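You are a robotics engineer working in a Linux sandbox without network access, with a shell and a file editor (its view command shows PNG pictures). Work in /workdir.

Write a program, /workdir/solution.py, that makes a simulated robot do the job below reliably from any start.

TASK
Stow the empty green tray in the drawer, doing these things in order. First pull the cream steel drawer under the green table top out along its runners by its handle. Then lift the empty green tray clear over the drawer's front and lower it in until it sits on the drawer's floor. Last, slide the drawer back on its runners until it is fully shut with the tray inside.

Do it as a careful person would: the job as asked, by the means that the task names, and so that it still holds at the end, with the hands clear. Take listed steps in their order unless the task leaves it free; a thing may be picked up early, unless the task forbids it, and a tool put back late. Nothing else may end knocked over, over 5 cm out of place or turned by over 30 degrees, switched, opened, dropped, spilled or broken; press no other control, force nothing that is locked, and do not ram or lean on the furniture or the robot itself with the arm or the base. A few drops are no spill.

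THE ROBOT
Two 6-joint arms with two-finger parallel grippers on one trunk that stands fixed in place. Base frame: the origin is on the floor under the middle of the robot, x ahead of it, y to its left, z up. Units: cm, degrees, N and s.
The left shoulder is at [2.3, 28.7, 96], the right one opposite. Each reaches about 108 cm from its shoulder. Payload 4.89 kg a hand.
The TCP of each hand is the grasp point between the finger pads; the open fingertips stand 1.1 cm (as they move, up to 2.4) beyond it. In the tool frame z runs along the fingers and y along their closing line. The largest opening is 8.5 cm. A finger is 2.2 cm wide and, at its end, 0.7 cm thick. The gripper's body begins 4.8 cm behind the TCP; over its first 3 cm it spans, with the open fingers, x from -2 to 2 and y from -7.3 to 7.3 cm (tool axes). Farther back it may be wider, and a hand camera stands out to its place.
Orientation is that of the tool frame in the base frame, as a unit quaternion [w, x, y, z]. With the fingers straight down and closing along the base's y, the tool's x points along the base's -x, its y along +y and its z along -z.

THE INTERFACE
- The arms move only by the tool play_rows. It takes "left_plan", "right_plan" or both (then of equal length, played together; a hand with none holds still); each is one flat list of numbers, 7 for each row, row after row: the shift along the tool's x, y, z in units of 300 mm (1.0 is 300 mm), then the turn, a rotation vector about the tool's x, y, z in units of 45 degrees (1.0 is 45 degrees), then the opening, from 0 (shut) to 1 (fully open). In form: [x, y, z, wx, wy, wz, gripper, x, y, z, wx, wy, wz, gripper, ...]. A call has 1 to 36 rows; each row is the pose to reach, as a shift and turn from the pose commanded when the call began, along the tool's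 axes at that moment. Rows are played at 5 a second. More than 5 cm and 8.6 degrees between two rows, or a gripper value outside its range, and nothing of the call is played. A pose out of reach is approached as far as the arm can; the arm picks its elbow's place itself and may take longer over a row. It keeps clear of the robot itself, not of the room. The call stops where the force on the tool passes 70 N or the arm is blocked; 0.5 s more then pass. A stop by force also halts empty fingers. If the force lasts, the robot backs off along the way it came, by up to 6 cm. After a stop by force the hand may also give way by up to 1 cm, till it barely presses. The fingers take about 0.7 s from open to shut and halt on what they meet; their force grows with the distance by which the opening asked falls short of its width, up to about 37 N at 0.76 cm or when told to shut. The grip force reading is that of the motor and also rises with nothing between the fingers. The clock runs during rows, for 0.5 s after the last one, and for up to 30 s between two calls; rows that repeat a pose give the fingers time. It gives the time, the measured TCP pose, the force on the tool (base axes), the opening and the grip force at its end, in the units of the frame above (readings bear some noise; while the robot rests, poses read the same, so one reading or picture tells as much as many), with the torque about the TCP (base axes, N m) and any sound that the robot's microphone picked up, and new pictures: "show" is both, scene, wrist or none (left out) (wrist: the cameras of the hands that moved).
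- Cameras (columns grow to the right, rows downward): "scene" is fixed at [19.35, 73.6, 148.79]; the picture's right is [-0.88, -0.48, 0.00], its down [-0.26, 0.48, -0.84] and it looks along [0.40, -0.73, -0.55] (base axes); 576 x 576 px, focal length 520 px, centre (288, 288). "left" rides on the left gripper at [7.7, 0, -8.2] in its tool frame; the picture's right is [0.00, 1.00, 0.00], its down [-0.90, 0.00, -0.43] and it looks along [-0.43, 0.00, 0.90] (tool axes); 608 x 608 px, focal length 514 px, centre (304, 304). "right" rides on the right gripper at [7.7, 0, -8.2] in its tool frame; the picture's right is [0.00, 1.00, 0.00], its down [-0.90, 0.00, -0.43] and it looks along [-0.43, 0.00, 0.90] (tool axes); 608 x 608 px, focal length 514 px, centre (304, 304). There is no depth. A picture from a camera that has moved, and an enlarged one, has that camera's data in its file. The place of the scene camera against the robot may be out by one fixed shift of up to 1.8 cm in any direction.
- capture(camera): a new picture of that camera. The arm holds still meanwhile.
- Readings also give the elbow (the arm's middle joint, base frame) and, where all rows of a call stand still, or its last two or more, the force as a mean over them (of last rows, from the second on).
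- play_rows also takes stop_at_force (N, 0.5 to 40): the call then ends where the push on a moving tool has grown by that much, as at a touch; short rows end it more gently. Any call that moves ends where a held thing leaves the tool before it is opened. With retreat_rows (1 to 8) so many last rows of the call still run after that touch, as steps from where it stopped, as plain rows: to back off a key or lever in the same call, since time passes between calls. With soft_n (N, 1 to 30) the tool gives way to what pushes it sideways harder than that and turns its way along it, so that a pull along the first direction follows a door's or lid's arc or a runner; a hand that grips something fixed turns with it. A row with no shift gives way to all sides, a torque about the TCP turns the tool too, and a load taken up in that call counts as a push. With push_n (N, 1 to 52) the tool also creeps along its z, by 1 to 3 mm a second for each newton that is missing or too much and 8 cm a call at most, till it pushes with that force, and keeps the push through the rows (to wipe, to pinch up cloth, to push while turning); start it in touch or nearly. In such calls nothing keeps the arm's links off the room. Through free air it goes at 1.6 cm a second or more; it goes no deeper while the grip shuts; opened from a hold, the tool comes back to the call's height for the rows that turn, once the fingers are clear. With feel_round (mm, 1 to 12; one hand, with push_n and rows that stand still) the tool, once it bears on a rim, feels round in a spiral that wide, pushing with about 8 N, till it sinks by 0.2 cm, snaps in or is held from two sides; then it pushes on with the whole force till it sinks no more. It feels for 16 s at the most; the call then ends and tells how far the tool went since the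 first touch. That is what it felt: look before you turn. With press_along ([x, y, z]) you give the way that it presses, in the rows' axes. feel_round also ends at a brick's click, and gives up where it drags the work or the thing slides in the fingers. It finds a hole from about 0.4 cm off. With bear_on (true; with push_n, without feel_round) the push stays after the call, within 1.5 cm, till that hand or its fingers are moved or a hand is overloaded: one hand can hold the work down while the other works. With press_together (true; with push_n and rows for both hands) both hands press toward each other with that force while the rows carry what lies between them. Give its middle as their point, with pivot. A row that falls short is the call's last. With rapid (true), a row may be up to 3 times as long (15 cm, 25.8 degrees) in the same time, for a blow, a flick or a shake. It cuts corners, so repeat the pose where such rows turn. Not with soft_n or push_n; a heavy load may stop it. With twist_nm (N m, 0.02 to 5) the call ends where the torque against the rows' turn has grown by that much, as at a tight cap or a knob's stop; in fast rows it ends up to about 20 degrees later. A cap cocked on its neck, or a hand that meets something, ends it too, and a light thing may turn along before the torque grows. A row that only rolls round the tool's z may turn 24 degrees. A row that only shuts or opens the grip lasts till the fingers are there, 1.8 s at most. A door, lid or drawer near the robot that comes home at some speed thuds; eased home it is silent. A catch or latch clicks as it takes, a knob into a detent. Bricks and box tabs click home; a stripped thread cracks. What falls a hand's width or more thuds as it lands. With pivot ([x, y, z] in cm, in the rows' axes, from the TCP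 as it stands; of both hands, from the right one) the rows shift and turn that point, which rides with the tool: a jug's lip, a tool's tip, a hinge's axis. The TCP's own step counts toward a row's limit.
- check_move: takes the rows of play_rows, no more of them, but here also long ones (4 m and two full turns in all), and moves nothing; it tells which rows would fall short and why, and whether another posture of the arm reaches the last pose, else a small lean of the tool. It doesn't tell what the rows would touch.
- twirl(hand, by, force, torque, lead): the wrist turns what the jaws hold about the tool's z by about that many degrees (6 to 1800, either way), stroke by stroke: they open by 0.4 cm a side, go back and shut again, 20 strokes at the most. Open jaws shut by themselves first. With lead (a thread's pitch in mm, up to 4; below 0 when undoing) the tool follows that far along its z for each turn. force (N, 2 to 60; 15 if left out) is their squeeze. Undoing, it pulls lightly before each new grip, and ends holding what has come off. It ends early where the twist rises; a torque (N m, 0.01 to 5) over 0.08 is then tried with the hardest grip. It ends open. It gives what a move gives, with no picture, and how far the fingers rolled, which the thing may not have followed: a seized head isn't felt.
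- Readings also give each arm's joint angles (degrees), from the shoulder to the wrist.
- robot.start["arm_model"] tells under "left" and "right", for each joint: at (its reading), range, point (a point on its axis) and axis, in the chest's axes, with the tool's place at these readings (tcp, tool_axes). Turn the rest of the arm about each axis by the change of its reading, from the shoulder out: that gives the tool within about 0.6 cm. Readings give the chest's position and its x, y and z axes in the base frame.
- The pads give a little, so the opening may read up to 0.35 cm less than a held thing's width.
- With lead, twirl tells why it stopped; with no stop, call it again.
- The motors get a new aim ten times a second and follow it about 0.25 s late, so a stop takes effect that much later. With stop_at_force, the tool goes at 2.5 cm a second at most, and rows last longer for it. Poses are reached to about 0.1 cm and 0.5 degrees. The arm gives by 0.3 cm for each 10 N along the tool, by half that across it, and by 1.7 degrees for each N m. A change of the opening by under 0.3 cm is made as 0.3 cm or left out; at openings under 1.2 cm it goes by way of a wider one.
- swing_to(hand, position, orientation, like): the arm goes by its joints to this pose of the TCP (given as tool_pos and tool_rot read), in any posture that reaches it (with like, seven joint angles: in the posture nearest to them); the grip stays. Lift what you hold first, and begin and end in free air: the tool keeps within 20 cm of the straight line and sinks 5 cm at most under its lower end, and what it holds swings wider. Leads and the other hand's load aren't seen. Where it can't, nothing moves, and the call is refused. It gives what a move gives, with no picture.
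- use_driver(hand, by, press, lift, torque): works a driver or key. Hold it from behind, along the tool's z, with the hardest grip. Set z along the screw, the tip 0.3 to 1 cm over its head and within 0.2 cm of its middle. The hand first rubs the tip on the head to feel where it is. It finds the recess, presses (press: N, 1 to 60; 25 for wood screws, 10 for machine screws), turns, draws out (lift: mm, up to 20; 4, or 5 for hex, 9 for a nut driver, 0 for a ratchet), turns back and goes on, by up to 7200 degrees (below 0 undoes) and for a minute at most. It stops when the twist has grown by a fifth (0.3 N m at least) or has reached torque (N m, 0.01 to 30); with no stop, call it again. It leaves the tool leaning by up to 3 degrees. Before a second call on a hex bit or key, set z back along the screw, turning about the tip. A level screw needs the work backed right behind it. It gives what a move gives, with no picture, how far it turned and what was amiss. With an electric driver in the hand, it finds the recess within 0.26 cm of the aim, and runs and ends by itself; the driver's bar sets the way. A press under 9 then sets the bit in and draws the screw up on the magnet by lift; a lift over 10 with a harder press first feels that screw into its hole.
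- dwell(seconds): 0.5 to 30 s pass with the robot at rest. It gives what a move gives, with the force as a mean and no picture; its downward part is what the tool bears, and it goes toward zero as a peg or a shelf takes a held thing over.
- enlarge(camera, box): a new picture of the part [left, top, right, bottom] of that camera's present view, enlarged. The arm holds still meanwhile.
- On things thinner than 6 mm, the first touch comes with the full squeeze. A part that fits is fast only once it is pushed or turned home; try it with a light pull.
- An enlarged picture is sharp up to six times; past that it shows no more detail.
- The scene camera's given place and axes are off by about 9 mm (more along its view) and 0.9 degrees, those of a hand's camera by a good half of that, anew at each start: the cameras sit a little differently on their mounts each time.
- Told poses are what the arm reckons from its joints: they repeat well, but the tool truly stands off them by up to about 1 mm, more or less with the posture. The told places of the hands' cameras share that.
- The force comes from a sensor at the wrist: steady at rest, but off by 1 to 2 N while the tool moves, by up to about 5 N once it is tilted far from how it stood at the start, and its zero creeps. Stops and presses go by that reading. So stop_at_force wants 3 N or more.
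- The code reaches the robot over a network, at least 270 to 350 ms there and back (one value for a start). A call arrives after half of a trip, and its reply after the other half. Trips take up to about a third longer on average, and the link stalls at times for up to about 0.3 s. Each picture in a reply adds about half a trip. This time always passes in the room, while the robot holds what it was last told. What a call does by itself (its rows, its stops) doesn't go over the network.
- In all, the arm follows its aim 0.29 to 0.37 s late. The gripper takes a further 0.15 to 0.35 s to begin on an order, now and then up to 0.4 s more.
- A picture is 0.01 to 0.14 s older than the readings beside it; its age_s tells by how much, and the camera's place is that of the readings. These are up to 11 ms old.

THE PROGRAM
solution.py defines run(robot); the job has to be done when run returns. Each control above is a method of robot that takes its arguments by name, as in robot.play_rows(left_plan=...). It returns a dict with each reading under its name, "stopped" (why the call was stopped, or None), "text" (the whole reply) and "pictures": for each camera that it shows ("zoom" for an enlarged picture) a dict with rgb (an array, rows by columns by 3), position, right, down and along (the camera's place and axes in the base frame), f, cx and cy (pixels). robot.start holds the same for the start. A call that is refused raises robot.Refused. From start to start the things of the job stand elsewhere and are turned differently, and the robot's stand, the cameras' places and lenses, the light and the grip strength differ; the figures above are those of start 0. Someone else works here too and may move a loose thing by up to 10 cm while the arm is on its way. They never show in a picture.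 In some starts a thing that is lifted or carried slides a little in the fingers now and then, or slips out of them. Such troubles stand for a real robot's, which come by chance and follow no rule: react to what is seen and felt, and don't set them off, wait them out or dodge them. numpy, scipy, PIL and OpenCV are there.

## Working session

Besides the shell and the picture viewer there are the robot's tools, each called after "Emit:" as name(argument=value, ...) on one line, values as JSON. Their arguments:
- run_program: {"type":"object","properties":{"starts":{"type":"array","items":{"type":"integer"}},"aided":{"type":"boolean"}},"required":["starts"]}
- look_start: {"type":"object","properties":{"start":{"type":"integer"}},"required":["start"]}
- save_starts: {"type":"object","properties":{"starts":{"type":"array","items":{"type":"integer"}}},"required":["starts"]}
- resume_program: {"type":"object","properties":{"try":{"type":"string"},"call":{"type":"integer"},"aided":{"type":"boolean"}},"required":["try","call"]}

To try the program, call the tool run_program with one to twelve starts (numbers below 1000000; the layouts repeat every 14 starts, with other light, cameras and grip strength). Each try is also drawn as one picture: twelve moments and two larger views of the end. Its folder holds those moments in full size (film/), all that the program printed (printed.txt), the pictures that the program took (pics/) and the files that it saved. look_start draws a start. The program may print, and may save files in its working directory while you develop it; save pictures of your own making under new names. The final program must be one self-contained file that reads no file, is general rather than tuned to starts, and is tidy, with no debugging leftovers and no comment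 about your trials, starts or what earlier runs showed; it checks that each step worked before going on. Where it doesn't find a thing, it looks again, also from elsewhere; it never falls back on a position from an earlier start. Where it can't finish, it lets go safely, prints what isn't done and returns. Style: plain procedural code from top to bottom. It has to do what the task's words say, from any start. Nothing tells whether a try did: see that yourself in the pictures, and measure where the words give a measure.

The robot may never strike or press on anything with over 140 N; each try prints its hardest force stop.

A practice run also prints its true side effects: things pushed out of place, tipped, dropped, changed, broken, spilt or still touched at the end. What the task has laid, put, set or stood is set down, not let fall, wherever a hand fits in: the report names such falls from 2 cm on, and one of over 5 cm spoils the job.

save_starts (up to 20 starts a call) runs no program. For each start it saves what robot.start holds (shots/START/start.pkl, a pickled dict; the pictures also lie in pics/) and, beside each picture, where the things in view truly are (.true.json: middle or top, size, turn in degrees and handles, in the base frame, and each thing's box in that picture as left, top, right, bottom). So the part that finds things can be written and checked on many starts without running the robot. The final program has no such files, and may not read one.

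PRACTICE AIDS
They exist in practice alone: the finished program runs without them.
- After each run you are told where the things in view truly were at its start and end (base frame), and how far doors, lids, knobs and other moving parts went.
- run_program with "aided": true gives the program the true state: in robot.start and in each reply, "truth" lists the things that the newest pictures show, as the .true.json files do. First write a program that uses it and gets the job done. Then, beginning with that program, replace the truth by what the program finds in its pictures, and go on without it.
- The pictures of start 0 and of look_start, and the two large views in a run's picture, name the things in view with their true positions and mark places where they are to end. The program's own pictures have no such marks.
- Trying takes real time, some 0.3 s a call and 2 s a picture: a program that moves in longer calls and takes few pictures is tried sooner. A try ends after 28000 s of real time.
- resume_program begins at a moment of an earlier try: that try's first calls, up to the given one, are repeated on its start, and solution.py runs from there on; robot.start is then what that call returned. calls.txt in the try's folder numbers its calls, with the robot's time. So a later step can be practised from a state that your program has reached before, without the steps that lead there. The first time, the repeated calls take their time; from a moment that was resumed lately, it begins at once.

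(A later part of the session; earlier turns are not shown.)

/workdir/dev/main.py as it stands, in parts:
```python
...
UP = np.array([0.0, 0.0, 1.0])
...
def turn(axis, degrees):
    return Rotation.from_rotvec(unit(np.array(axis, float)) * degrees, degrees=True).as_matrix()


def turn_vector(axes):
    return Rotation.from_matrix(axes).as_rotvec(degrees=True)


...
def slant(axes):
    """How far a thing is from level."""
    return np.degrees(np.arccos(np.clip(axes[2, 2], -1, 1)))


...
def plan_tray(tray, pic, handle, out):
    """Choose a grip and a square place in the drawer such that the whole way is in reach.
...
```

```bash
cd /workdir; ls; ls dev runs; cat dev/main.py
```

```text
dev
pics
runs
shots
solution.py
start0
dev:
base.py
build.sh
e1.py
e2.py
e3.py
e4.py
kin.py
main.py
plan0.py
see0.py
see1.py
t_off.py
wrap.py

runs:
002_start11
003_start11
004_start11
006_start14
006_start15
006_start16
006_start17
006_start18
006_start19
006_start20
006_start22
006_start23
006_start30
006_start31
006_start32
"""Stow the empty green tray in the drawer under the green table.

The right hand works the drawer and the left hand carries the tray. Units: cm, degrees, N.
A pose is a pair (position, axes), the axes being the columns of a matrix in the base frame.
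"""
import itertools

import cv2
import numpy as np
from scipy.optimize import least_squares
from scipy.spatial.transform import Rotation
from scipy.stats import siegelslopes

UP = np.array([0.0, 0.0, 1.0])
FINGERS_DOWN = np.diag([-1.0, 1.0, -1.0])

# The robot's build.
ARM_FOOT = {"left": np.array([6.0, 42.0, 96.0]), "right": np.array([6.0, -42.0, 96.0])}
LIMBS, WRIST_ASIDE, WRIST_AHEAD, HAND_LENGTH = 81.7, 13.3, 10.0, 24.2
FULL_OPENING = 8.5
CAMERA_AT, CAMERA_PITCH = np.array([7.7, 0.0, -8.2]), 25.5
HAND_BALLS = [((0, 3.3, 0), 1.3), ((0, -3.3, 0), 1.3), ((0, 5.8, -7), 1.8), ((0, -5.8, -7), 1.8),
              ((8, 0, -9), 3.0), ((0, 0, -13), 4.5), ((0, 0, -19), 4.5), ((0, 0, -24), 6.0)]

# The tray's build.
TRAY, TRAY_WALL = np.array([20.0, 16.0, 4.5]), 1.85
TRAY_CORNERS = np.array(list(itertools.product((-0.5, 0.5), repeat=3))) * TRAY

# The drawer's build, from the middle of its handle's bar: x inward, y to the left, z up.
BAR_LENGTH, BAR_WIDTH = 12.7, 1.2
FRONT_X, INSIDE_X, INSIDE_Y = 4.0, (7.5, 41.5), 18.5
FLOOR_Z, RIM_Z = -5.5, 6.5
TABLE_X, TABLE_Z = 4.5, 13.0

# How the job is done.
PULL = 35.0            # nearly the whole length of the runners
BAR_IN_HAND = 0.8      # the bar lies this far beyond the TCP
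CARRY_HEIGHT = 9.5     # the tray's foot over the table top, clear of the other trays
TRAY_OPENING = 6.5

now = {}               # the newest readings
table_hue = {}         # the table's green as each camera sees it


# ---------------------------------------------------------------- geometry

def unit(v):
    return v / np.linalg.norm(v)


def turn(axis, degrees):
    return Rotation.from_rotvec(unit(np.array(axis, float)) * degrees, degrees=True).as_matrix()


def turn_vector(axes):
    return Rotation.from_matrix(axes).as_rotvec(degrees=True)


def turn_by(vector):
    return Rotation.from_rotvec(vector, degrees=True).as_matrix()


def wrap(degrees):
    return (degrees + 180) % 360 - 180


def slant(axes):
    """How far a thing is from level."""
    return np.degrees(np.arccos(np.clip(axes[2, 2], -1, 1)))


def compose(a, b):
    return a[0] + a[1] @ b[0], a[1] @ b[1]


def invert(a):
    return -a[1].T @ a[0], a[1].T


def shifted(pose, by):
    return pose[0] + by, pose[1]


# ---------------------------------------------------------------- moving

def hand_pose(hand):
    w, x, y, z = now[hand + "_tool_rot"]
    return np.array(now[hand + "_tool_pos"], float), Rotation.from_quat([x, y, z, w]).as_matrix()


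def arm_shape(hand, pose):
    """The arm's spare reach, last joint's roll, heading and forearm's end at a tool pose."""
    position, axes = pose
    side = 1 if hand == "left" else -1
    wrist = position - HAND_LENGTH * axes[:, 2]
    x, y, _ = wrist - ARM_FOOT[hand]
    heading = np.arctan2(y, x) + side * np.arcsin(min(1.0, WRIST_ASIDE / np.hypot(x, y)))
    aside = np.array([-np.sin(heading), np.cos(heading), 0.0])
    ahead = unit(np.cross(axes[:, 2], aside))
    forearm_end = wrist - WRIST_AHEAD * ahead + side * WRIST_ASIDE * aside
    roll = np.degrees(np.arctan2(-axes[:, 1] @ ahead, -axes[:, 0] @ ahead))
    spare = LIMBS - np.linalg.norm(forearm_end - ARM_FOOT[hand])
    return spare, roll, np.degrees(heading), forearm_end


def in_reach(hand, poses):
    return all(spare > 1.0 and abs(roll) < 168
               for spare, roll, _, _ in (arm_shape(hand, pose) for pose in poses))


def yaw_and_lean(hand, pose):
    """Split an orientation into a yaw, counted within the wrist's range, and a lean."""
    _, _, z, w = Rotation.from_matrix(FINGERS_DOWN @ pose[1]).as_quat()
    _, roll, heading, _ = arm_shape(hand, pose)
    yaw = heading + roll + wrap(-2 * np.degrees(np.arctan2(z, w)) - heading - roll)
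    return yaw, turn_vector((turn(UP, yaw) @ FINGERS_DOWN).T @ pose[1])


def line(hand, start, goal, step=3.5, pivot=np.zeros(3)):
    """Poses that take the point `pivot` of the tool straight from one pose to another."""
    (yaw0, lean0), (yaw1, lean1) = yaw_and_lean(hand, start), yaw_and_lean(hand, goal)
    point0, point1 = start[0] + start[1] @ pivot, goal[0] + goal[1] @ pivot
    angle = abs(yaw1 - yaw0) + np.linalg.norm(lean1 - lean0)
    count = int(max(np.linalg.norm(point1 - point0) / step, angle / 6.5)) + 1
    poses = []
    for s in np.arange(1, count + 1) / count:
        axes = turn(UP, yaw0 + s * (yaw1 - yaw0)) @ FINGERS_DOWN @ turn_by(lean0 + s * (lean1 - lean0))
        poses.append((point0 + s * (point1 - point0) - axes @ pivot, axes))
    return poses


def play(robot, hand, poses, opening, **options):
    """Play poses in one call. False if the call was stopped."""
    origin = invert(hand_pose(hand))
    plan = []
    for pose in poses:
        shift, axes = compose(origin, pose)
        plan += [*(shift / 30), *(turn_vector(axes) / 45), opening / FULL_OPENING]
    now.update(robot.play_rows(**{hand + "_plan": [float(v) for v in plan]}, **options))
    return not now["stopped"]


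def move(robot, hand, goal, opening=FULL_OPENING, step=3.5, pivot=np.zeros(3), **options):
    """Go straight to a pose. False if the hand was stopped or fell short."""
    for _ in range(6):
        poses = line(hand, hand_pose(hand), goal, step, pivot)
        if not play(robot, hand, poses[:26], opening, **options):
            return False
        if len(poses) <= 26:
            break
    return np.linalg.norm(hand_pose(hand)[0] - goal[0]) < 1.5


def travel(robot, hand, goal, opening=FULL_OPENING, step=3.5):
    """A move of an empty hand through free air, which has to arrive."""
    if not move(robot, hand, goal, opening, step):
        raise RuntimeError(f"the {hand} hand did not get to {np.round(goal[0])}")


def set_fingers(robot, hand, opening, **options):
    play(robot, hand, [hand_pose(hand)] * 7, opening, **options)
    return now[hand + "_grip_width"]


def view_pose(target, distance, tilt, yaw=0.0, below=0.0):
    """The tool pose whose camera has the target `below` degrees under the picture's middle."""
    axes = turn(UP, yaw) @ turn([0, 1, 0], -tilt) @ FINGERS_DOWN
    sight = turn(UP, yaw) @ turn([0, 1, 0], -(tilt + CAMERA_PITCH + below)) @ -UP
    return target - distance * sight - axes @ CAMERA_AT, axes


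# ---------------------------------------------------------------- pictures

def look(robot, hand):
    return robot.capture(camera=hand)["pictures"][hand]


def project(pic, points):
    d = points - pic["position"]
    depth = np.maximum(d @ pic["along"], 1.0)
    return np.stack([pic["cx"] + pic["f"] * (d @ pic["right"]) / depth,
                     pic["cy"] + pic["f"] * (d @ pic["down"]) / depth], axis=-1)


def ray(pic, u, v):
    return pic["along"] + ((u - pic["cx"]) * pic["right"] + (v - pic["cy"]) * pic["down"]) / pic["f"]


def sample(pic, image, grid):
    """The image's values at a grid of points in space; NaN outside the picture."""
    uv = (project(pic, grid) - 0.5).astype(np.float32)
    return cv2.remap(image.astype(np.float32), uv[..., 0], uv[..., 1], cv2.INTER_LINEAR,
                     borderValue=float("nan"))


def colours(pic):
    """Hue (degrees), saturation and brightness (0 to 1)."""
    rgb = cv2.GaussianBlur(pic["rgb"].astype(np.float32) / 255, (0, 0), 1.3)
    return cv2.split(cv2.cvtColor(rgb, cv2.COLOR_RGB2HSV))


def greens(pic):
    hue, saturation, brightness = colours(pic)
    return (hue > 115) & (hue < 175) & (saturation > 0.4) & (brightness > 0.08)


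def yellowness(pic):
    """About 0.2 higher on cream paint than on steel or the grey floor, in any light."""
    rgb = cv2.GaussianBlur(pic["rgb"].astype(np.float32), (0, 0), 1.0) + 4
    return np.log((rgb[..., 0] + rgb[..., 1]) / (2 * rgb[..., 2]))


def tidy(mask, operation, rows, columns):
    return cv2.morphologyEx(mask.astype(np.uint8), operation, np.ones((rows, columns), np.uint8))


def learn_table_hue(hand, pic):
    green = greens(pic)
    if hand not in table_hue and green.mean() > 0.08:
        table_hue[hand] = np.percentile(colours(pic)[0][green], 70)


# ---------------------------------------------------------------- finding the drawer

def edge_plane(pic):
    """The normal of the plane through the camera and the table's near edge, or None."""
    green = tidy(greens(pic), cv2.MORPH_OPEN, 9, 25)
    u = np.flatnonzero(green.any(axis=0) & (green[3] == 0))[::4]
    if len(u) < 30:
        return None
    v = green[:, u].argmax(axis=0)
    slope, offset = siegelslopes(v, u)
    on_edge = abs(v - slope * u - offset) < 3
    if on_edge.sum() < 30:
        return None
    slope, offset = np.polyfit(u[on_edge], v[on_edge], 1)
    return unit(np.cross(ray(pic, 0, offset), ray(pic, 600, 600 * slope + offset)))


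def drawer_guess(far, near):
    """A rough pose of the handle from two pictures of the table's edge, or None."""
    planes = [edge_plane(far), edge_plane(near)]
    if planes[0] is None or planes[1] is None:
        return None
    along = unit(sum(np.cross(n, UP) * np.sign(np.cross(n, UP)[1]) for n in planes))
    edge = np.linalg.solve(planes + [along], [planes[0] @ far["position"], planes[1] @ near["position"],
                                              along @ far["position"]])
    aside, height = np.meshgrid(np.arange(-60, 60, 0.25), np.arange(-4, -34, -0.25))
    grid = edge + aside[..., None] * along + height[..., None] * UP
    yellow = yellowness(far)
    yellow = sample(far, yellow - np.median(yellow[:150]), grid)
    cream = (yellow > 0.12) & (yellow < 0.4) & (sample(far, colours(far)[2], grid) > 0.25)
    cream = tidy(tidy(cream, cv2.MORPH_CLOSE, 5, 9), cv2.MORPH_OPEN, 17, 101)
    count, _, stats, middles = cv2.connectedComponentsWithStats(cream)
    if count < 2:
        return None
    column, row = middles[1 + stats[1:, cv2.CC_STAT_AREA].argmax()].astype(int)
    inward = np.cross(along, UP)
    return grid[row, column] - TABLE_X * inward, np.column_stack([inward, along, UP])


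def sight_bar(pic, handle):
    """A point on the line of sight to the middle of the steel bar near `handle`, or None."""
    cell = 0.05
    along = handle[1][:, 1]
    across = unit(np.cross(along, handle[0] - pic["position"]))
    a, b = np.meshgrid(np.arange(-320, 321) * cell, np.arange(-110, 111) * cell)
    grid = handle[0] + a[..., None] * along + b[..., None] * across
    yellow = sample(pic, yellowness(pic), grid)
    grey = np.clip(np.nan_to_num(np.nanpercentile(yellow, 75) - yellow), 0, 0.2)
    length, width = int(BAR_LENGTH / cell) | 1, int(BAR_WIDTH / cell) | 1
    bar, wider, longer, shorter = (cv2.boxFilter(grey, -1, size, normalize=False) for size in (
        (length, width), (length, width + 20), (length + 30, width), (length - 30, width)))
    flanks = bar / (length * width) - (wider - bar) / (length * 20)
    ends = (2 * bar - shorter - longer) / (30 * width)
    inner = np.s_[width:-width, length // 2 + 15:-length // 2 - 15]
    score = (flanks + ends / 2)[inner]
    best = np.unravel_index(score.argmax(), score.shape)
    if flanks[inner][best] < 0.06 or ends[inner][best] < 0.04:
        return None
    return grid[inner][best]


def locate_bar(pics, handle):
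    """The handle's pose where the lines of sight of several pictures meet, or None."""
    for _ in range(2):
        points = [sight_bar(pic, handle) for pic in pics]
        if any(point is None for point in points):
            return None
        sights = [unit(point - pic["position"]) for point, pic in zip(points, pics)]
        normals = [np.eye(3) - np.outer(sight, sight) for sight in sights]
        middle = np.linalg.solve(sum(normals), sum(n @ p for n, p in zip(normals, points)))
        handle = middle, handle[1]
    return handle if all(np.linalg.norm(n @ (p - middle)) < 1.0 for n, p in zip(normals, points)) else None


def front_views(handle):
    yaw = turn_vector(handle[1])[2]
    return view_pose(handle[0], 28, 20, yaw), view_pose(handle[0], 25, 45, yaw, below=8)


def find_handle(robot):
    """Find the shut drawer's handle: roughly from above, then closely from the front."""
    for x, y in ((48, -22), (44, -42), (44, -5), (38, -30)):
        pics = []
        for position in ((x, y, 112.0), (x + 18, y, 102.0)):
            travel(robot, "right", (np.array(position), FINGERS_DOWN))
            pics.append(look(robot, "right"))
            learn_table_hue("right", pics[-1])
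        guess = drawer_guess(*pics)
        if guess is None:
            continue
        views = front_views(guess)
        above = shifted(views[0], (pics[1]["position"][2] - 8 - views[0][0][2]) * UP)
        travel(robot, "right", above)
        pics = []
        for view in views:
            move(robot, "right", view)
            pics.append(look(robot, "right"))
        handle = locate_bar(pics, guess)
        if handle is not None:
            return handle
        travel(robot, "right", above)
    raise RuntimeError("the drawer's handle was not found")


# ---------------------------------------------------------------- working the drawer

def handle_grip(handle, out):
    """The tool's pose on the bar with the drawer `out` cm open.

    The hand leans back from the table's edge while the drawer is in, and rolls upright round
    the bar as it comes out; that and a lean to the left keep the wrist off the robot's body.
    """
    tilt = np.interp(out, (3, 23), (45, 26))
    axes = turn([0, 1, 0], -tilt) @ turn([1, 0, 0], -45) @ turn(UP, 90) @ FINGERS_DOWN
    return compose(handle, (np.array([-out, 0, 0]) - BAR_IN_HAND * axes[:, 2], axes))


def beside_handle(handle, out, back):
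    grip = handle_grip(handle, out)
    return shifted(grip, -back * grip[1][:, 2])


def bar_in_hand():
    position, axes = hand_pose("right")
    return position + BAR_IN_HAND * axes[:, 2]


def drawn_out(handle):
    return float((handle[0] - bar_in_hand()) @ handle[1][:, 0])


def holds_bar():
    return abs(now["right_grip_width"] - BAR_WIDTH) < 0.4


def handle_opening(out):
    return np.interp(out, (3, 23), (4.3, 2.8))


def take_handle(robot, handle, out):
    """Slip the fingers over the bar and shut them, giving way so that they centre on it."""
    opening = handle_opening(out)
    if out > 10:
        travel(robot, "right", shifted(beside_handle(handle, out, 4), 20 * UP + 5 * handle[1][:, 0]), opening)
        travel(robot, "right", shifted(beside_handle(handle, out, 4), 4 * UP), opening)
        travel(robot, "right", beside_handle(handle, out, 4), opening, step=1.5)
    else:
        travel(robot, "right", beside_handle(handle, out, 10), opening)
< truncated lines 409-449 >
...out = drawn_out(handle)
        if out > PULL - 2 or not holds_bar():
            break
    if not holds_bar() or out < PULL - 7:
        raise RuntimeError(f"the drawer came out by {out:.0f} cm only")
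    inward = unit((handle[0] - bar_in_hand()) * [1, 1, 0])
    handle = handle[0], np.column_stack([inward, np.cross(UP, inward), UP])
    leave_handle(robot, handle)
    return handle, out


def shut_drawer(robot, handle, out):
    """Slide the drawer in, ease it home against its stop and see that it stays there."""
    for _ in range(3):
        if not take_handle(robot, handle, out):
            continue
        if out > 2:
            slide(robot, handle, 1.5, 40)
        for force in (12, 20, 30):
            if not slide(robot, handle, -1.5, force, step=0.15) and drawn_out(handle) < 0.3:
                break
        out = drawn_out(handle)
        leave_handle(robot, handle)
        if out < 0.3:
            return
    raise RuntimeError(f"the drawer is still {out:.1f} cm open")


# ---------------------------------------------------------------- finding the tray

def tray_outline(hand, pic):
    """Points of the tray's outer outline in a picture, without its hidden parts, or None."""
    hue, saturation, brightness = colours(pic)
    table = table_hue.get(hand, 152.0)
    mask = (hue > table - 30) & (hue < table - 8.5) & (saturation > 0.52) & (brightness > 0.08)
    mask = tidy(tidy(tidy(mask, cv2.MORPH_OPEN, 3, 3), cv2.MORPH_CLOSE, 5, 5), cv2.MORPH_OPEN, 7, 7)
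    pieces, _ = cv2.findContours(mask, cv2.RETR_EXTERNAL, cv2.CHAIN_APPROX_NONE)
    largest = max((cv2.contourArea(piece) for piece in pieces), default=0)
    if largest < 1500:
        return None
    points = np.vstack([piece[:, 0] for piece in pieces if cv2.contourArea(piece) > 0.15 * largest])
    hidden = tidy(tidy((saturation < 0.4) & (brightness < 0.22), cv2.MORPH_OPEN, 5, 5), cv2.MORPH_DILATE, 17, 17)
    hidden[:4] = hidden[-4:] = hidden[:, :4] = hidden[:, -4:] = 1
    keep = (hidden[points[:, 1], points[:, 0]] == 0) & (beyond_hull(points, points) > -3)
    points = points[keep] + 0.5
    return points[::len(points) // 200 + 1] if len(points) > 80 else None


def beyond_hull(corners, points):
    """How far each point lies outside the convex hull of the corners (pixels)."""
    hull = corners[cv2.convexHull(corners.astype(np.float32), returnPoints=False)[:, 0]]
    sides = np.roll(hull, -1, axis=0) - hull
    normals = np.column_stack([sides[:, 1], -sides[:, 0]]) / np.linalg.norm(sides, axis=1)[:, None]
    return (points @ normals.T - (hull * normals).sum(axis=1)).max(axis=1)


def fit_tray(views, guess, leeway):
    """Fit the tray's box to outlines; `leeway` is how far the guess may be off in position (3)
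    and turn (3). Gives the pose and the share of the outline that it explains."""
    def pose_at(x):
        return guess[0] + x[:3] * leeway[:3], turn_by(x[3:] * leeway[3:]) @ guess[1]

    def misfit(x):
        middle, axes = pose_at(x)
        corners = middle + TRAY_CORNERS @ axes.T
        return np.concatenate([beyond_hull(project(pic, corners), points) for pic, points in views])

    x = np.zeros(6)
    for scale in (12.0, 4.0, 1.5):
        weight = 1 / np.sqrt(1 + (misfit(x) / (2 * scale)) ** 2) if scale < 12 else 1.0
        x = least_squares(lambda x: np.r_[weight * misfit(x), 5 * x], x, max_nfev=25).x
    return pose_at(x), float(np.mean(abs(misfit(x)) < 3))


def see_tray(hand, pic, height):
    """The tray's pose, taken as level, from one picture, and how well it fits; or None."""
    points = tray_outline(hand, pic)
    if points is None:
        return None
    sight = ray(pic, *(points.min(axis=0) + points.max(axis=0)) / 2)
    middle = pic["position"] + sight * (height - pic["position"][2]) / min(sight[2], -0.2)
    leeway = np.array([20, 20, 10, 0, 0, 90])
    return max((fit_tray([(pic, points)], (middle, turn(UP, yaw)), leeway) for yaw in range(0, 180, 30)),
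               key=lambda fit: fit[1])


def support_height(handle, middle):
    """The height of what a tray with this middle would stand on: the table or the drawer's floor."""
    on_table = compose(invert(handle), (middle, np.eye(3)))[0][0] > TABLE_X
    return handle[0][2] + (TABLE_Z if on_table else FLOOR_Z)


def top_view(middle):
    """A reachable pose of the left hand that shows all of a tray with this middle."""
    yaw = np.degrees(np.arctan2(*(middle - ARM_FOOT["left"])[1::-1])) + 10
    for tilt in range(0, 45, 5):
        view = view_pose(middle, 40, tilt, yaw, below=-5)
        if in_reach("left", [view]):
            break
    return view


def find_tray(robot, handle, out, near=None):
    """Look over the table and the drawer for the tray. Gives its pose, whether it stands flat
    on one of them, and the picture."""
    table = handle[0][2] + TABLE_Z
    spots = [compose(handle, (np.array(spot), np.eye(3)))[0] for spot in (
        (24, 42, TABLE_Z), (20 - out, 5, 0), (18, 10, TABLE_Z), (24, 68, TABLE_Z), (-8, 35, 0))]
    for spot in ([] if near is None else [near]) + spots:
        for _ in range(3):
            view = top_view(spot)
            view[0][2] = max(view[0][2], table + 15)
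            move(robot, "left", view)
            pic = look(robot, "left")
            learn_table_hue("left", pic)
            seen = see_tray("left", pic, support_height(handle, spot) + TRAY[2] / 2)
            if seen is None or seen[0][0][2] < handle[0][2] + FLOOR_Z - 10:
                break
            (middle, axes), share = seen
            centred = np.linalg.norm((middle - spot)[:2]) < 7
            spot = middle
            if not centred:
                continue
            rest = support_height(handle, middle) + TRAY[2] / 2
            if share > 0.85 and abs(middle[2] - rest) < 3:
                sight = middle - pic["position"]
                return (middle + sight * (rest - middle[2]) / sight[2], axes), True, pic
    raise RuntimeError("the tray was not found")


# ---------------------------------------------------------------- planning the tray's way

def wall_grips():
    """Grips on the tray's walls, as (awkwardness, tool pose in the tray's frame), best first."""
    grips = []
    for wall, side, pitch, aside in itertools.product(
            range(4), (1, -1), (-45, -37, -30, -20, -10, 0, 10, 17, 24), (0, 2.5, -2.5, 5, -5)):
        outward = turn(UP, 90 * wall)[:, 0]
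        along = side * np.cross(UP, outward)
        axes = np.column_stack([along, np.cross(-UP, along), -UP]) @ turn([0, 1, 0], -pitch)
        position = (TRAY[wall % 2] - TRAY_WALL) / 2 * outward + aside * along + (3.5 - TRAY[2] / 2) * UP
        grips.append((abs(pitch) / 10 + abs(aside) + (wall % 2 == 0), (position, axes)))
    return sorted(grips, key=lambda grip: grip[0])


def hand_is_clear(pose, handle, out):
    """Whether the left hand and wrist keep off the table and the open drawer's walls."""
    balls = [(pose[0] + pose[1] @ middle, radius) for middle, radius in HAND_BALLS]
    for middle, radius in balls + [(arm_shape("left", pose)[3], 7.0)]:
        x, y, z = handle[1].T @ (middle - handle[0])
        inside = min(x + out - INSIDE_X[0], INSIDE_Y - abs(y))
        to_wall = np.hypot(max(0, inside, -inside - 3.5), max(0, z - RIM_Z))
        to_table = np.hypot(max(0, TABLE_X - x), max(0, z - TABLE_Z))
        if to_table < radius + 0.7 or (x < TABLE_X and to_wall < radius + 0.7):
            return False
    return True


def crowding(pic, tray, grip, handle):
    """The share of the table beside the gripped wall that other things take up."""
    closing = grip[1][:, 1] * np.sign(grip[1][:, 1] @ grip[0])
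    a, b = np.meshgrid(np.arange(2, 7, 0.5), np.arange(-4, 4.1, 0.5))
    grid = grip[0] + a[..., None] * closing + b[..., None] * np.cross(UP, closing)
    grid = tray[0] + grid @ tray[1].T
    on_table = (grid - handle[0]) @ handle[1][:, 0] > TABLE_X + 3
    return np.mean(on_table & (sample(pic, pic["green"], grid) < 0.5))


def carry_height(handle):
    return handle[0][2] + TABLE_Z + CARRY_HEIGHT + TRAY[2] / 2


def at_height(pose, height):
    return shifted(pose, (height - pose[0][2]) * UP)


def plan_tray(tray, pic, handle, out):
    """Choose a grip and a square place in the drawer such that the whole way is in reach.
    Gives the grip in the tray's frame and the tray's pose in the drawer."""
    pic = dict(pic, green=greens(pic))
    high = carry_height(handle)
    free_middle = np.array([(INSIDE_X[0] - out + min(INSIDE_X[1] - out, TABLE_X)) / 2, 0, FLOOR_Z + TRAY[2] / 2])
    best = (np.inf, None, None)
    for awkwardness, grip in wall_grips():
        if awkwardness >= best[0]:
            break
        pick, lifted = compose(tray, grip), compose(at_height(tray, high), grip)
        if not (in_reach("left", [pick, lifted]) and hand_is_clear(pick, handle, out)):
            continue
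        awkwardness += 30 * crowding(pic, tray, grip, handle)
        for quarter in range(4):
            axes = turn(UP, 90 * quarter)
            away_from_hand = -2.0 * unit(axes @ grip[0] * [1, 1, 0])
            place = compose(handle, (free_middle + away_from_hand, axes))
            lowered, over = compose(place, grip), compose(at_height(place, high), grip)
            swing = abs(yaw_and_lean("left", over)[0] - yaw_and_lean("left", lifted)[0])
            cost = awkwardness + swing / 90
            if (cost < best[0] and hand_is_clear(lowered, handle, out)
                    and in_reach("left", line("left", lifted, over, 8, invert(grip)[0]) + [lowered])):
                best = cost, grip, place
    if best[1] is None:
        raise RuntimeError("the tray is out of reach")
    return best[1:]


# ---------------------------------------------------------------- moving the tray

def holds_tray():
    return abs(now["left_grip_width"] - TRAY_WALL) < 0.9


def tray_still_there(robot, tray):
    """Look closely. Gives the tray's refined pose, or None if it isn't where it was."""
    pic = look(robot, "left")
    points = tray_outline("left", pic)
    if points is None:
        return None
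    seen, share = fit_tray([(pic, points)], tray, np.array([2, 2, 0.5, 1, 1, 5]))
    turned = turn_vector(seen[1] @ tray[1].T)[2]
    if share < 0.7 or np.linalg.norm(seen[0] - tray[0]) > 2.5 or abs(turned) > 6:
        return None
    return np.r_[seen[0][:2], tray[0][2]], turn(UP, turned) @ tray[1]


def leave_tray(robot, handle, opening):
    """Open the fingers and rise straight up to the carrying height."""
    set_fingers(robot, "left", opening)
    pose = hand_pose("left")
    move(robot, "left", shifted(pose, 5 * UP), opening, step=1.0)
    move(robot, "left", at_height(pose, max(pose[0][2] + 5, carry_height(handle))), opening)


def take_tray(robot, tray, grip, handle):
    """Grip the tray by a wall, looking again on the way down. Gives its pose in the hand, or None."""
    above = compose(at_height(tray, carry_height(handle)), grip)
    travel(robot, "left", at_height(above, above[0][2] + 1), TRAY_OPENING)
    travel(robot, "left", shifted(compose(tray, grip), 9 * UP), TRAY_OPENING)
    tray = tray_still_there(robot, tray)
    if tray is not None:
        pick = compose(tray, grip)
        travel(robot, "left", shifted(pick, 5.5 * UP), TRAY_OPENING, step=1.5)
        if not move(robot, "left", pick, TRAY_OPENING, step=0.4, stop_at_force=5):
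            move(robot, "left", shifted(hand_pose("left"), UP), TRAY_OPENING, step=0.5)
        if hand_pose("left")[0][2] < pick[0][2] + 2 and tray_still_there(robot, tray) is not None:
            set_fingers(robot, "left", 0)
            if holds_tray():
                return invert(grip)
    leave_tray(robot, handle, TRAY_OPENING)
    return None


def carry(robot, held, goal, step=2.5, **options):
    """Bring the held tray to a pose. False if the hand was stopped or has lost it."""
    return move(robot, "left", compose(goal, invert(held)), 0, step, held[0], **options) and holds_tray()


def recheck_hold(robot, held):
    """Look at the carried tray with the right hand's camera, in case it has slid in the fingers."""
    pic = look(robot, "right")
    points = tray_outline("right", pic)
    if points is not None:
        hand = hand_pose("left")
        seen, share = fit_tray([(pic, points)], compose(hand, held), np.array([3, 3, 3, 15, 15, 15]))
        change = compose(invert(held), compose(invert(hand), seen))
        if share > 0.8 and (np.linalg.norm(change[0]) > 3 or slant(change[1]) > 8):
            return compose(held, change)
    return held


def set_down(robot, held, place):
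    """Lower the tray till the floor bears it. False if it meets something higher up, or is lost."""
    if not carry(robot, held, shifted(place, 5 * UP), step=2.0):
        return False
    carry(robot, held, shifted(place, -2.5 * UP), step=0.3, stop_at_force=12)
    height = compose(hand_pose("left"), held)[0][2] - place[0][2]
    return holds_tray() and -2.0 < height < 3.0


def stow_tray(robot, handle, out):
    """Carry the tray into the open drawer, taking it up again until it has been set down there."""
    drawer_middle = compose(handle, (np.array([24.0 - out, 0, TABLE_Z + 2]), np.eye(3)))[0]
    travel(robot, "right", view_pose(drawer_middle, 50, 35, turn_vector(handle[1])[2] + 90))
    near, set_in = None, False
    for _ in range(10):
        tray, flat, pic = find_tray(robot, handle, out, near)
        near = tray[0]
        if set_in and flat and near[2] < handle[0][2]:
            return
        grip, place = plan_tray(tray, pic, handle, out)
        held = take_tray(robot, tray, grip, handle)
        set_in = False
        if held is None:
            continue
        high = carry_height(handle)
        if (carry(robot, held, shifted(tray, 2 * UP), step=0.5)
                and carry(robot, held, at_height(tray, high), step=1.5)
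                and carry(robot, held, at_height(place, high))):
            held = recheck_hold(robot, held)
            set_in = carry(robot, held, at_height(place, high)) and set_down(robot, held, place)
        if holds_tray() and not set_in:
            raise RuntimeError("the way into the drawer is blocked")
        near = compose(hand_pose("left"), held)[0]
        near[2] = support_height(handle, near)
        leave_tray(robot, handle, 4.5)
    raise RuntimeError("the tray could not be set in the drawer")


# ---------------------------------------------------------------- the job

def run(robot):
    now.update(robot.start)
    for hand in ("left", "right"):
        learn_table_hue(hand, robot.start["pictures"][hand])
    left_rest = np.array([55.0, 32.0, 112.0]), FINGERS_DOWN
    try:
        travel(robot, "left", left_rest)
        handle, out = open_drawer(robot)
        stow_tray(robot, handle, out)
        travel(robot, "left", left_rest)
        shut_drawer(robot, handle, out)
        print("Done: the tray is in the drawer and the drawer is shut.")
    except (RuntimeError, robot.Refused) as trouble:
        print("Not done:", trouble)
```

```bash
cd /workdir; cat dev/wrap.py dev/build.sh dev/t_off.py; cat /tmp/summ.py
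```

```text
# ======== development wrapper ========
import pickle as _pk, sys as _sys, functools as _ft, traceback as _tb
_LOG=open('log.txt','w')
def _l(*a): print(*a,file=_LOG,flush=True)
def _f(x):
    if isinstance(x,tuple) and len(x)==2 and getattr(x[1],'shape',None)==(3,3):
        return f"<{np.round(x[0],2)} {np.round(turn_vector(x[1]),1)}>"
    if isinstance(x,dict): return 'pic'
    if isinstance(x,(tuple,list)): return '('+', '.join(_f(y) for y in x)+')'
    if isinstance(x,np.ndarray): return str(np.round(x,2)) if x.size<10 else f'arr{x.shape}'
    if isinstance(x,float): return f'{x:.2f}'
    return str(x)
class _Proxy:
    def __init__(s,r): s.r=r; s.start=r.start; s.Refused=r.Refused; s.n=0; s.tr=None
    def __getattr__(s,name):
        def call(**kw):
            s.n+=1
            who='/'.join(f.name for f in _tb.extract_stack()[:-1] if f.name not in('play','move','run','_run','w','travel','look','<module>'))[-60:]
            r=getattr(s.r,name)(**kw)
            t=''
            for x in r.get('truth') or []:
                if x['name']=='nozzle tray': t+=f" TRAY {x['centre']} y{x['yaw']} t{x['tilt']}"
                if 'now' in x: t+=f" DR {x['now']}"
            if name=='capture':
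                p=dict(r['pictures'][kw['camera']]); _pk.dump({'pic':p,'truth':r.get('truth'),'now':{k:v for k,v in now.items() if k not in('pictures','truth')},'hue':dict(table_hue)},open(f'c{s.n:03d}.pkl','wb'))
                _l(s.n,'CAP',kw['camera'],who.split('/')[-1],t)
            elif name=='play_rows':
                h='left' if 'left_plan' in kw else 'right'
                snd=[l for l in r['text'].split('\n') if 'sound' in l or 'heard' in l]
                _l(s.n,f"{r['time']:.0f}s",h[0],'/'.join(who.split('/')[-2:]),len(kw[h+'_plan'])//7,r[h+'_tool_pos'],'F',r[h+'_ft_force'],'T',r[h+'_ft_torque'],'w',r[h+'_grip_width'],r[h+'_gripper_force'],('STOP '+r['stopped'][:110]) if r['stopped'] else '',*snd,t if t!=s.tr else '')
            else: _l(s.n,name,r['text'][:200].replace('\n',' '))
            s.tr=t
            return r
        return call
def _trace(name):
    f=globals()[name]
    def w(*a,**k):
        r=f(*a,**k); _l('   ->',name,_f(r)); return r
    globals()[name]=w
for _n in ('drawer_guess','locate_bar','open_drawer','see_tray','find_tray','plan_tray','tray_still_there','recheck_hold','set_down','take_handle','take_tray','see_slanted','front_out','drawer_out'):
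    if _n in globals(): _trace(_n)
_run=run
def run(robot):
    _run(_Proxy(robot))
#!/bin/sh
cd /workdir; cat dev/main.py dev/wrap.py > solution.py
import pickle,time,numpy as np
from main import *
import main
np.set_printoptions(precision=2,suppress=True)
for s in [14, 15, 16, 17, 18, 19, 20, 22, 23, 30, 31, 32]:
    L=lambda n:pickle.load(open(f'../runs/006_start{s}/{n}.pkl','rb'))
    T={t['name']:t for t in L('start')['truth']}; hd=np.array(T['moulding table tool drawer']['handles'][0]); tr=T['nozzle tray']
    v=[L('v%d'%i)['pic'] for i in range(1,7)]
    g=drawer_guess(v[0],v[1]); h=locate_bar(v[2:4],g)
    table_hue.clear(); learn_table_hue('left',L('start')['pictures']['left'])
    t=time.time(); (c,R),sh=see_tray('left',L('t2')['pic'],82.25); t1=time.time()-t
    t=time.time(); grip,place=plan_tray((c,R),L('t2')['pic'],(hd,np.eye(3)),34.6)
    print(s,g[0]-hd,h[0]-hd,'tray',c-tr['centre'],round(wrap(2*(turn_vector(R)[2]-tr['yaw']))/2,1),round(sh,2),'grip',grip[0],round(slant(-grip[1])),place[0],round(t1,2),round(time.time()-t,2))
import pickle,json,sys
import numpy as np
from PIL import Image
ids=[int(a) for a in sys.argv[1:]]
for i in ids:
    s=pickle.load(open(f'shots/{i}/start.pkl','rb'))
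    t=json.load(open(f'shots/{i}/pics/000_scene.true.json'))['things']
    print(i,'L',s['left_tool_pos'],s['left_tool_rot'],'R',s['right_tool_pos'],s['right_tool_rot'],'chest',s['chest position'],np.round(s['chest axes'][0],3),'cam',s['pictures']['scene']['position'],s['pictures']['scene']['along'],s['pictures']['scene']['f'],s['pictures']['left']['f'])
    for x in t:
        if 'housing' in x['name']: continue
        print('    ',{k:v for k,v in x.items() if k not in('box','moves','tilt')})
```

```bash
cd /workdir; sed -n 318,375p dev/main.py; cat shots/3/pics/000_scene.true.json | head -c 2500
```

```text
            move(robot, "right", view)
            pics.append(look(robot, "right"))
        handle = locate_bar(pics, guess)
        if handle is not None:
            return handle
        travel(robot, "right", above)
    raise RuntimeError("the drawer's handle was not found")


# ---------------------------------------------------------------- working the drawer

def handle_grip(handle, out):
    """The tool's pose on the bar with the drawer `out` cm open.

    The hand leans back from the table's edge while the drawer is in, and rolls upright round
    the bar as it comes out; that and a lean to the left keep the wrist off the robot's body.
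    """
    tilt = np.interp(out, (3, 23), (45, 26))
    axes = turn([0, 1, 0], -tilt) @ turn([1, 0, 0], -45) @ turn(UP, 90) @ FINGERS_DOWN
    return compose(handle, (np.array([-out, 0, 0]) - BAR_IN_HAND * axes[:, 2], axes))


def beside_handle(handle, out, back):
    grip = handle_grip(handle, out)
    return shifted(grip, -back * grip[1][:, 2])


def bar_in_hand():
    position, axes = hand_pose("right")
    return position + BAR_IN_HAND * axes[:, 2]


def drawn_out(handle):
    return float((handle[0] - bar_in_hand()) @ handle[1][:, 0])


def holds_bar():
    return abs(now["right_grip_width"] - BAR_WIDTH) < 0.4


def handle_opening(out):
    return np.interp(out, (3, 23), (4.3, 2.8))


def take_handle(robot, handle, out):
    """Slip the fingers over the bar and shut them, giving way so that they centre on it."""
    opening = handle_opening(out)
    if out > 10:
        travel(robot, "right", shifted(beside_handle(handle, out, 4), 20 * UP + 5 * handle[1][:, 0]), opening)
        travel(robot, "right", shifted(beside_handle(handle, out, 4), 4 * UP), opening)
        travel(robot, "right", beside_handle(handle, out, 4), opening, step=1.5)
    else:
        travel(robot, "right", beside_handle(handle, out, 10), opening)
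        travel(robot, "right", beside_handle(handle, out, 5), opening, step=1.5)
    if move(robot, "right", handle_grip(handle, out), opening, step=0.4, stop_at_force=8):
        set_fingers(robot, "right", 0, soft_n=4)
        if holds_bar():
            return True
{"time_s": 0.0, "things": [{"name": "moulding table tool drawer", "centre": [100.5, -26.0, 64.9], "handles": [[77.5, -26.0, 67.0]], "moves": "slides", "axis": [-1.0, 0.0, 0.0], "now": 0.0, "shut_open": [0.0, 36.0], "box": [283, 338, 434, 576]}, {"name": "nozzle tray", "centre": [103.5, 14.4, 82.2], "size": [20.0, 16.0, 4.5], "yaw": 38.0, "tilt": 0, "foot_top_z": [80.0, 84.5], "box": [283, 160, 399, 253]}]}
```

View /workdir/start0/pics/000_scene.png

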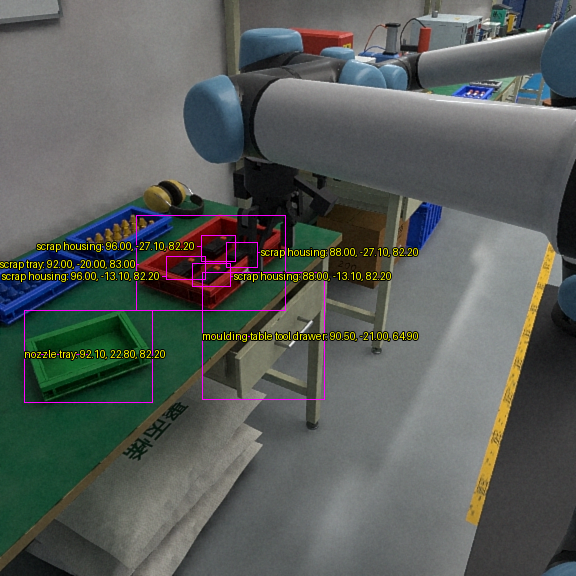

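```bash
cd /workdir; sed -n 375,420p dev/main.py; cat > dev/t_mc.py <<'E'
import pickle,time,json,numpy as np
from main import *
import main
np.set_printoptions(precision=1,suppress=True)
main.crowding=lambda *a:0.0
main.greens=lambda p:None
rng=np.random.default_rng(0)
L=[]
for s in range(14):
    T={}
    for c in ('scene','left','right'):
        for t in json.load(open(f'../shots/{s}/pics/000_{c}.true.json'))['things']: T.setdefault(t['name'],t)
    L.append((np.array(T['moulding table tool drawer']['handles'][0]),np.array(T['nozzle tray']['centre']),T['nozzle tray']['yaw']))
for s,(h,c,y) in enumerate(L):
    H=(h,np.eye(3))
    g,p=plan_tray((c,turn(UP,y)),{},H,34.6)
    fails=0;t=time.time();pit=[]
    for k in range(20):
        a=rng.uniform(0,6.283); d=10*np.array([np.cos(a),np.sin(a),0])
        try:
            gg,_=plan_tray((c+d,turn(UP,y+rng.uniform(-30,30))),{},H,34.6); pit.append(slant(-gg[1]))
        except RuntimeError: fails+=1; print('   fail',c+d)
    print(s,h,c,y,'grip',g[0],round(slant(-g[1])),p[0],round(turn_vector(p[1])[2]),'fails',fails,'maxpitch',round(max(pit)),round((time.time()-t)/20,2))
E
cd dev; python t_mc.py
```

```text
            return True
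    leave_handle(robot, handle)
    return False


def leave_handle(robot, handle):
    """Open the fingers a little, draw them off the bar and rise in front of the table."""
    out = drawn_out(handle)
    opening = handle_opening(out)
    set_fingers(robot, "right", opening)
    pose = hand_pose("right")
    pose = shifted(pose, -(4 if out > 10 else 10) * pose[1][:, 2])
    move(robot, "right", pose, opening, step=0.8)
    move(robot, "right", shifted(pose, 20 * UP + (5 if out > 20 else -3) * handle[1][:, 0]), opening)


def slide(robot, handle, to, force, step=1.2):
    """Slide the held drawer along its runners. False if something stopped it."""
    start = drawn_out(handle)
    outs = np.linspace(start, to, min(36, int(abs(to - start) / step) + 1) + 1)
    held = bar_in_hand() + start * handle[1][:, 0], handle[1]
    return play(robot, "right", [handle_grip(held, out) for out in outs[1:]], 0,
                stop_at_force=force, soft_n=8)


def open_drawer(robot):
    """Pull the drawer out by its handle. Gives the handle's shut pose and how far it is out."""
    for _ in range(3):
        handle = find_handle(robot)
        if take_handle(robot, handle, 0.0):
            break
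    else:
        raise RuntimeError("the handle could not be gripped")
    handle = bar_in_hand(), handle[1]
    for _ in range(3):
        slide(robot, handle, PULL, 40)
        out = drawn_out(handle)
        if out > PULL - 2 or not holds_bar():
            break
    if not holds_bar() or out < PULL - 7:
        raise RuntimeError(f"the drawer came out by {out:.0f} cm only")
    inward = unit((handle[0] - bar_in_hand()) * [1, 1, 0])
    handle = handle[0], np.column_stack([inward, np.cross(UP, inward), UP])
    leave_handle(robot, handle)
    return handle, out

0 [ 67.5 -21.   67. ] [92.1 22.8 82.2] 62.0 grip [0.  7.1 1.2] 0 [ 58.2 -21.   63.8] 90 fails 0 maxpitch 30 0.03
1 [ 67.5 -21.   67. ] [87.4 22.8 82.2] -80.0 grip [-0.  -7.1  1.2] 0 [ 58.2 -21.   63.8] -90 fails 0 maxpitch 0 0.03
   fail [111.9  17.8  82.2]
   fail [112.9  23.1  82.2]
   fail [112.8  21.   82.2]
   fail [108.8  30.2  82.2]
   fail [110.6  15.8  82.2]
   fail [106.1  12.7  82.2]
   fail [112.6  24.7  82.2]
2 [ 77.5 -21.   67. ] [102.9  22.2  82.2] -118.0 grip [9.1 0.  1.2] 20 [ 68.2 -21.   63.8] 180 fails 7 maxpitch 45 0.03
   fail [113.3  12.3  82.2]
   fail [111.1   7.9  82.2]
   fail [113.2  11.9  82.2]
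   fail [109.3   6.2  82.2]
   fail [113.5  15.   82.2]
   fail [112.9  10.9  82.2]
   fail [110.1   6.9  82.2]
3 [ 77.5 -26.   67. ] [103.5  14.4  82.2] 38.0 grip [-9.1  0.   1.2] 20 [ 68.2 -26.   63.8] 0 fails 7 maxpitch 45 0.03
   fail [103.5   8.2  82.2]
   fail [105.1  10.5  82.2]
4 [ 72.5 -26.   67. ] [96.2 15.  82.2] -121.0 grip [-0.  -7.1  1.2] 0 [ 63.2 -26.   63.8] -90 fails 2 maxpitch 37 0.03
5 [ 72.5 -16.   67. ] [96.1 25.  82.2] 144.0 grip [9.1 0.  1.2] 0 [ 63.2 -16.   63.8] 180 fails 0 maxpitch 37 0.03
   fail [105.1  10.8  82.2]
6 [ 77.5 -21.   67. ] [97.9 17.8 82.2] 11.0 grip [-9.1  0.   1.2] 0 [ 68.2 -21.   63.8] 0 fails 1 maxpitch 37 0.03
7 [ 72.5 -21.   67. ] [94.2 15.9 82.2] -155.0 grip [-0.  -7.1  1.2] 0 [ 61.2 -23.   63.8] 180 fails 0 maxpitch 30 0.03
8 [ 72.5 -26.   67. ] [98.1 17.8 82.2] 45.0 grip [0.  7.1 1.2] 10 [ 63.2 -26.   63.8] 90 fails 0 maxpitch 37 0.03
   fail [106.3   8.6  82.2]
9 [ 77.5 -21.   67. ] [100.3  16.6  82.2] -37.0 grip [-0.  -7.1  1.2] 17 [ 66.2 -19.   63.8] 0 fails 1 maxpitch 45 0.03
   fail [107.3  14.2  82.2]
   fail [107.5  15.8  82.2]
10 [ 77.5 -26.   67. ] [97.6 16.8 82.2] -115.0 grip [-0.  -7.1  1.2] 0 [ 68.2 -26.   63.8] -90 fails 2 maxpitch 45 0.03
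11 [ 67.5 -26.   67. ] [87.9 11.7 82.2] 52.0 grip [0.  7.1 1.2] 0 [ 58.2 -26.   63.8] 90 fails 0 maxpitch 20 0.03
   fail [107.   24.3  82.2]
   fail [106.3  13.4  82.2]
12 [ 72.5 -21.   67. ] [98.3 19.4 82.2] -116.0 grip [-0.  -7.1  1.2] 0 [ 63.2 -21.   63.8] -90 fails 2 maxpitch 37 0.03
13 [ 72.5 -26.   67. ] [96.3 15.3 82.2] 82.0 grip [0.  7.1 1.2] 0 [ 63.2 -26.   63.8] 90 fails 0 maxpitch 37 0.03
```

```bash
cd /workdir; sh dev/build.sh; python -c "import ast;ast.parse(open('solution.py').read())"
```

```text
(no output)
```

Emit:
run_program(starts=[11,2], aided=true)

```text
start 11: the program ran to its end; ended at 153 s after 51 calls; force stops 0; side effects: none; picture: runs/007_start11/film.png
truly, at the start (base frame, cm): moulding table tool drawer middle [90.5, -26.0, 64.9], slid to 0.0 (shut 0.0, open 36.0); nozzle tray middle [87.9, 11.7, 82.2], turned 52.0 degrees
truly, at the end (base frame, cm): moulding table tool drawer middle [90.5, -26.0, 64.9], slid to 0.0 (shut 0.0, open 36.0); nozzle tray middle [92.8, -25.9, 63.7], turned 90.0 degrees; scrap housing middle [88.0, -18.1, 82.2], turned -90.0 degrees; scrap housing middle [88.0, -32.1, 82.2], turned -90.0 degrees; scrap tray middle [92.0, -25.0, 83.0], turned -90.0 degrees; scrap housing middle [96.0, -18.1, 82.2], turned -90.0 degrees; scrap housing middle [96.0, -32.1, 82.2], turned -90.0 degrees
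truly, parts that move: moulding table tool drawer slides from 0 (shut) to 360 (open) mm: 0 at the start, 0 to 343.4 on the way, 0 at the end
Done: the tray is in the drawer and the drawer is shut.

start 2: the program ran to its end; ended at 65 s after 23 calls; force stops 0; side effects: none; picture: runs/007_start2/film.png
truly, at the start (base frame, cm): moulding table tool drawer middle [100.5, -21.0, 64.9], slid to 0.0 (shut 0.0, open 36.0); nozzle tray middle [102.9, 22.2, 82.2], turned -118.0 degrees
truly, at the end (base frame, cm): moulding table tool drawer middle [66.0, -21.0, 64.9], slid to 34.54 (shut 0.0, open 36.0); nozzle tray middle [102.9, 22.2, 82.2], turned -118.0 degrees; moulding table tool drawer top [67.5, -21.0, 61.5], turned -90.0 degrees; pellet cup middle [102.0, 47.8, 85.0], turned 90.0 degrees; scrap housing middle [98.0, -13.1, 82.2], turned -90.0 degrees
truly, parts that move: moulding table tool drawer slides from 0 (shut) to 360 (open) mm: 0 at the start, 0 to 345.4 on the way, 345.4 at the end
Not done: the left hand did not get to [98. 15. 94.]
```

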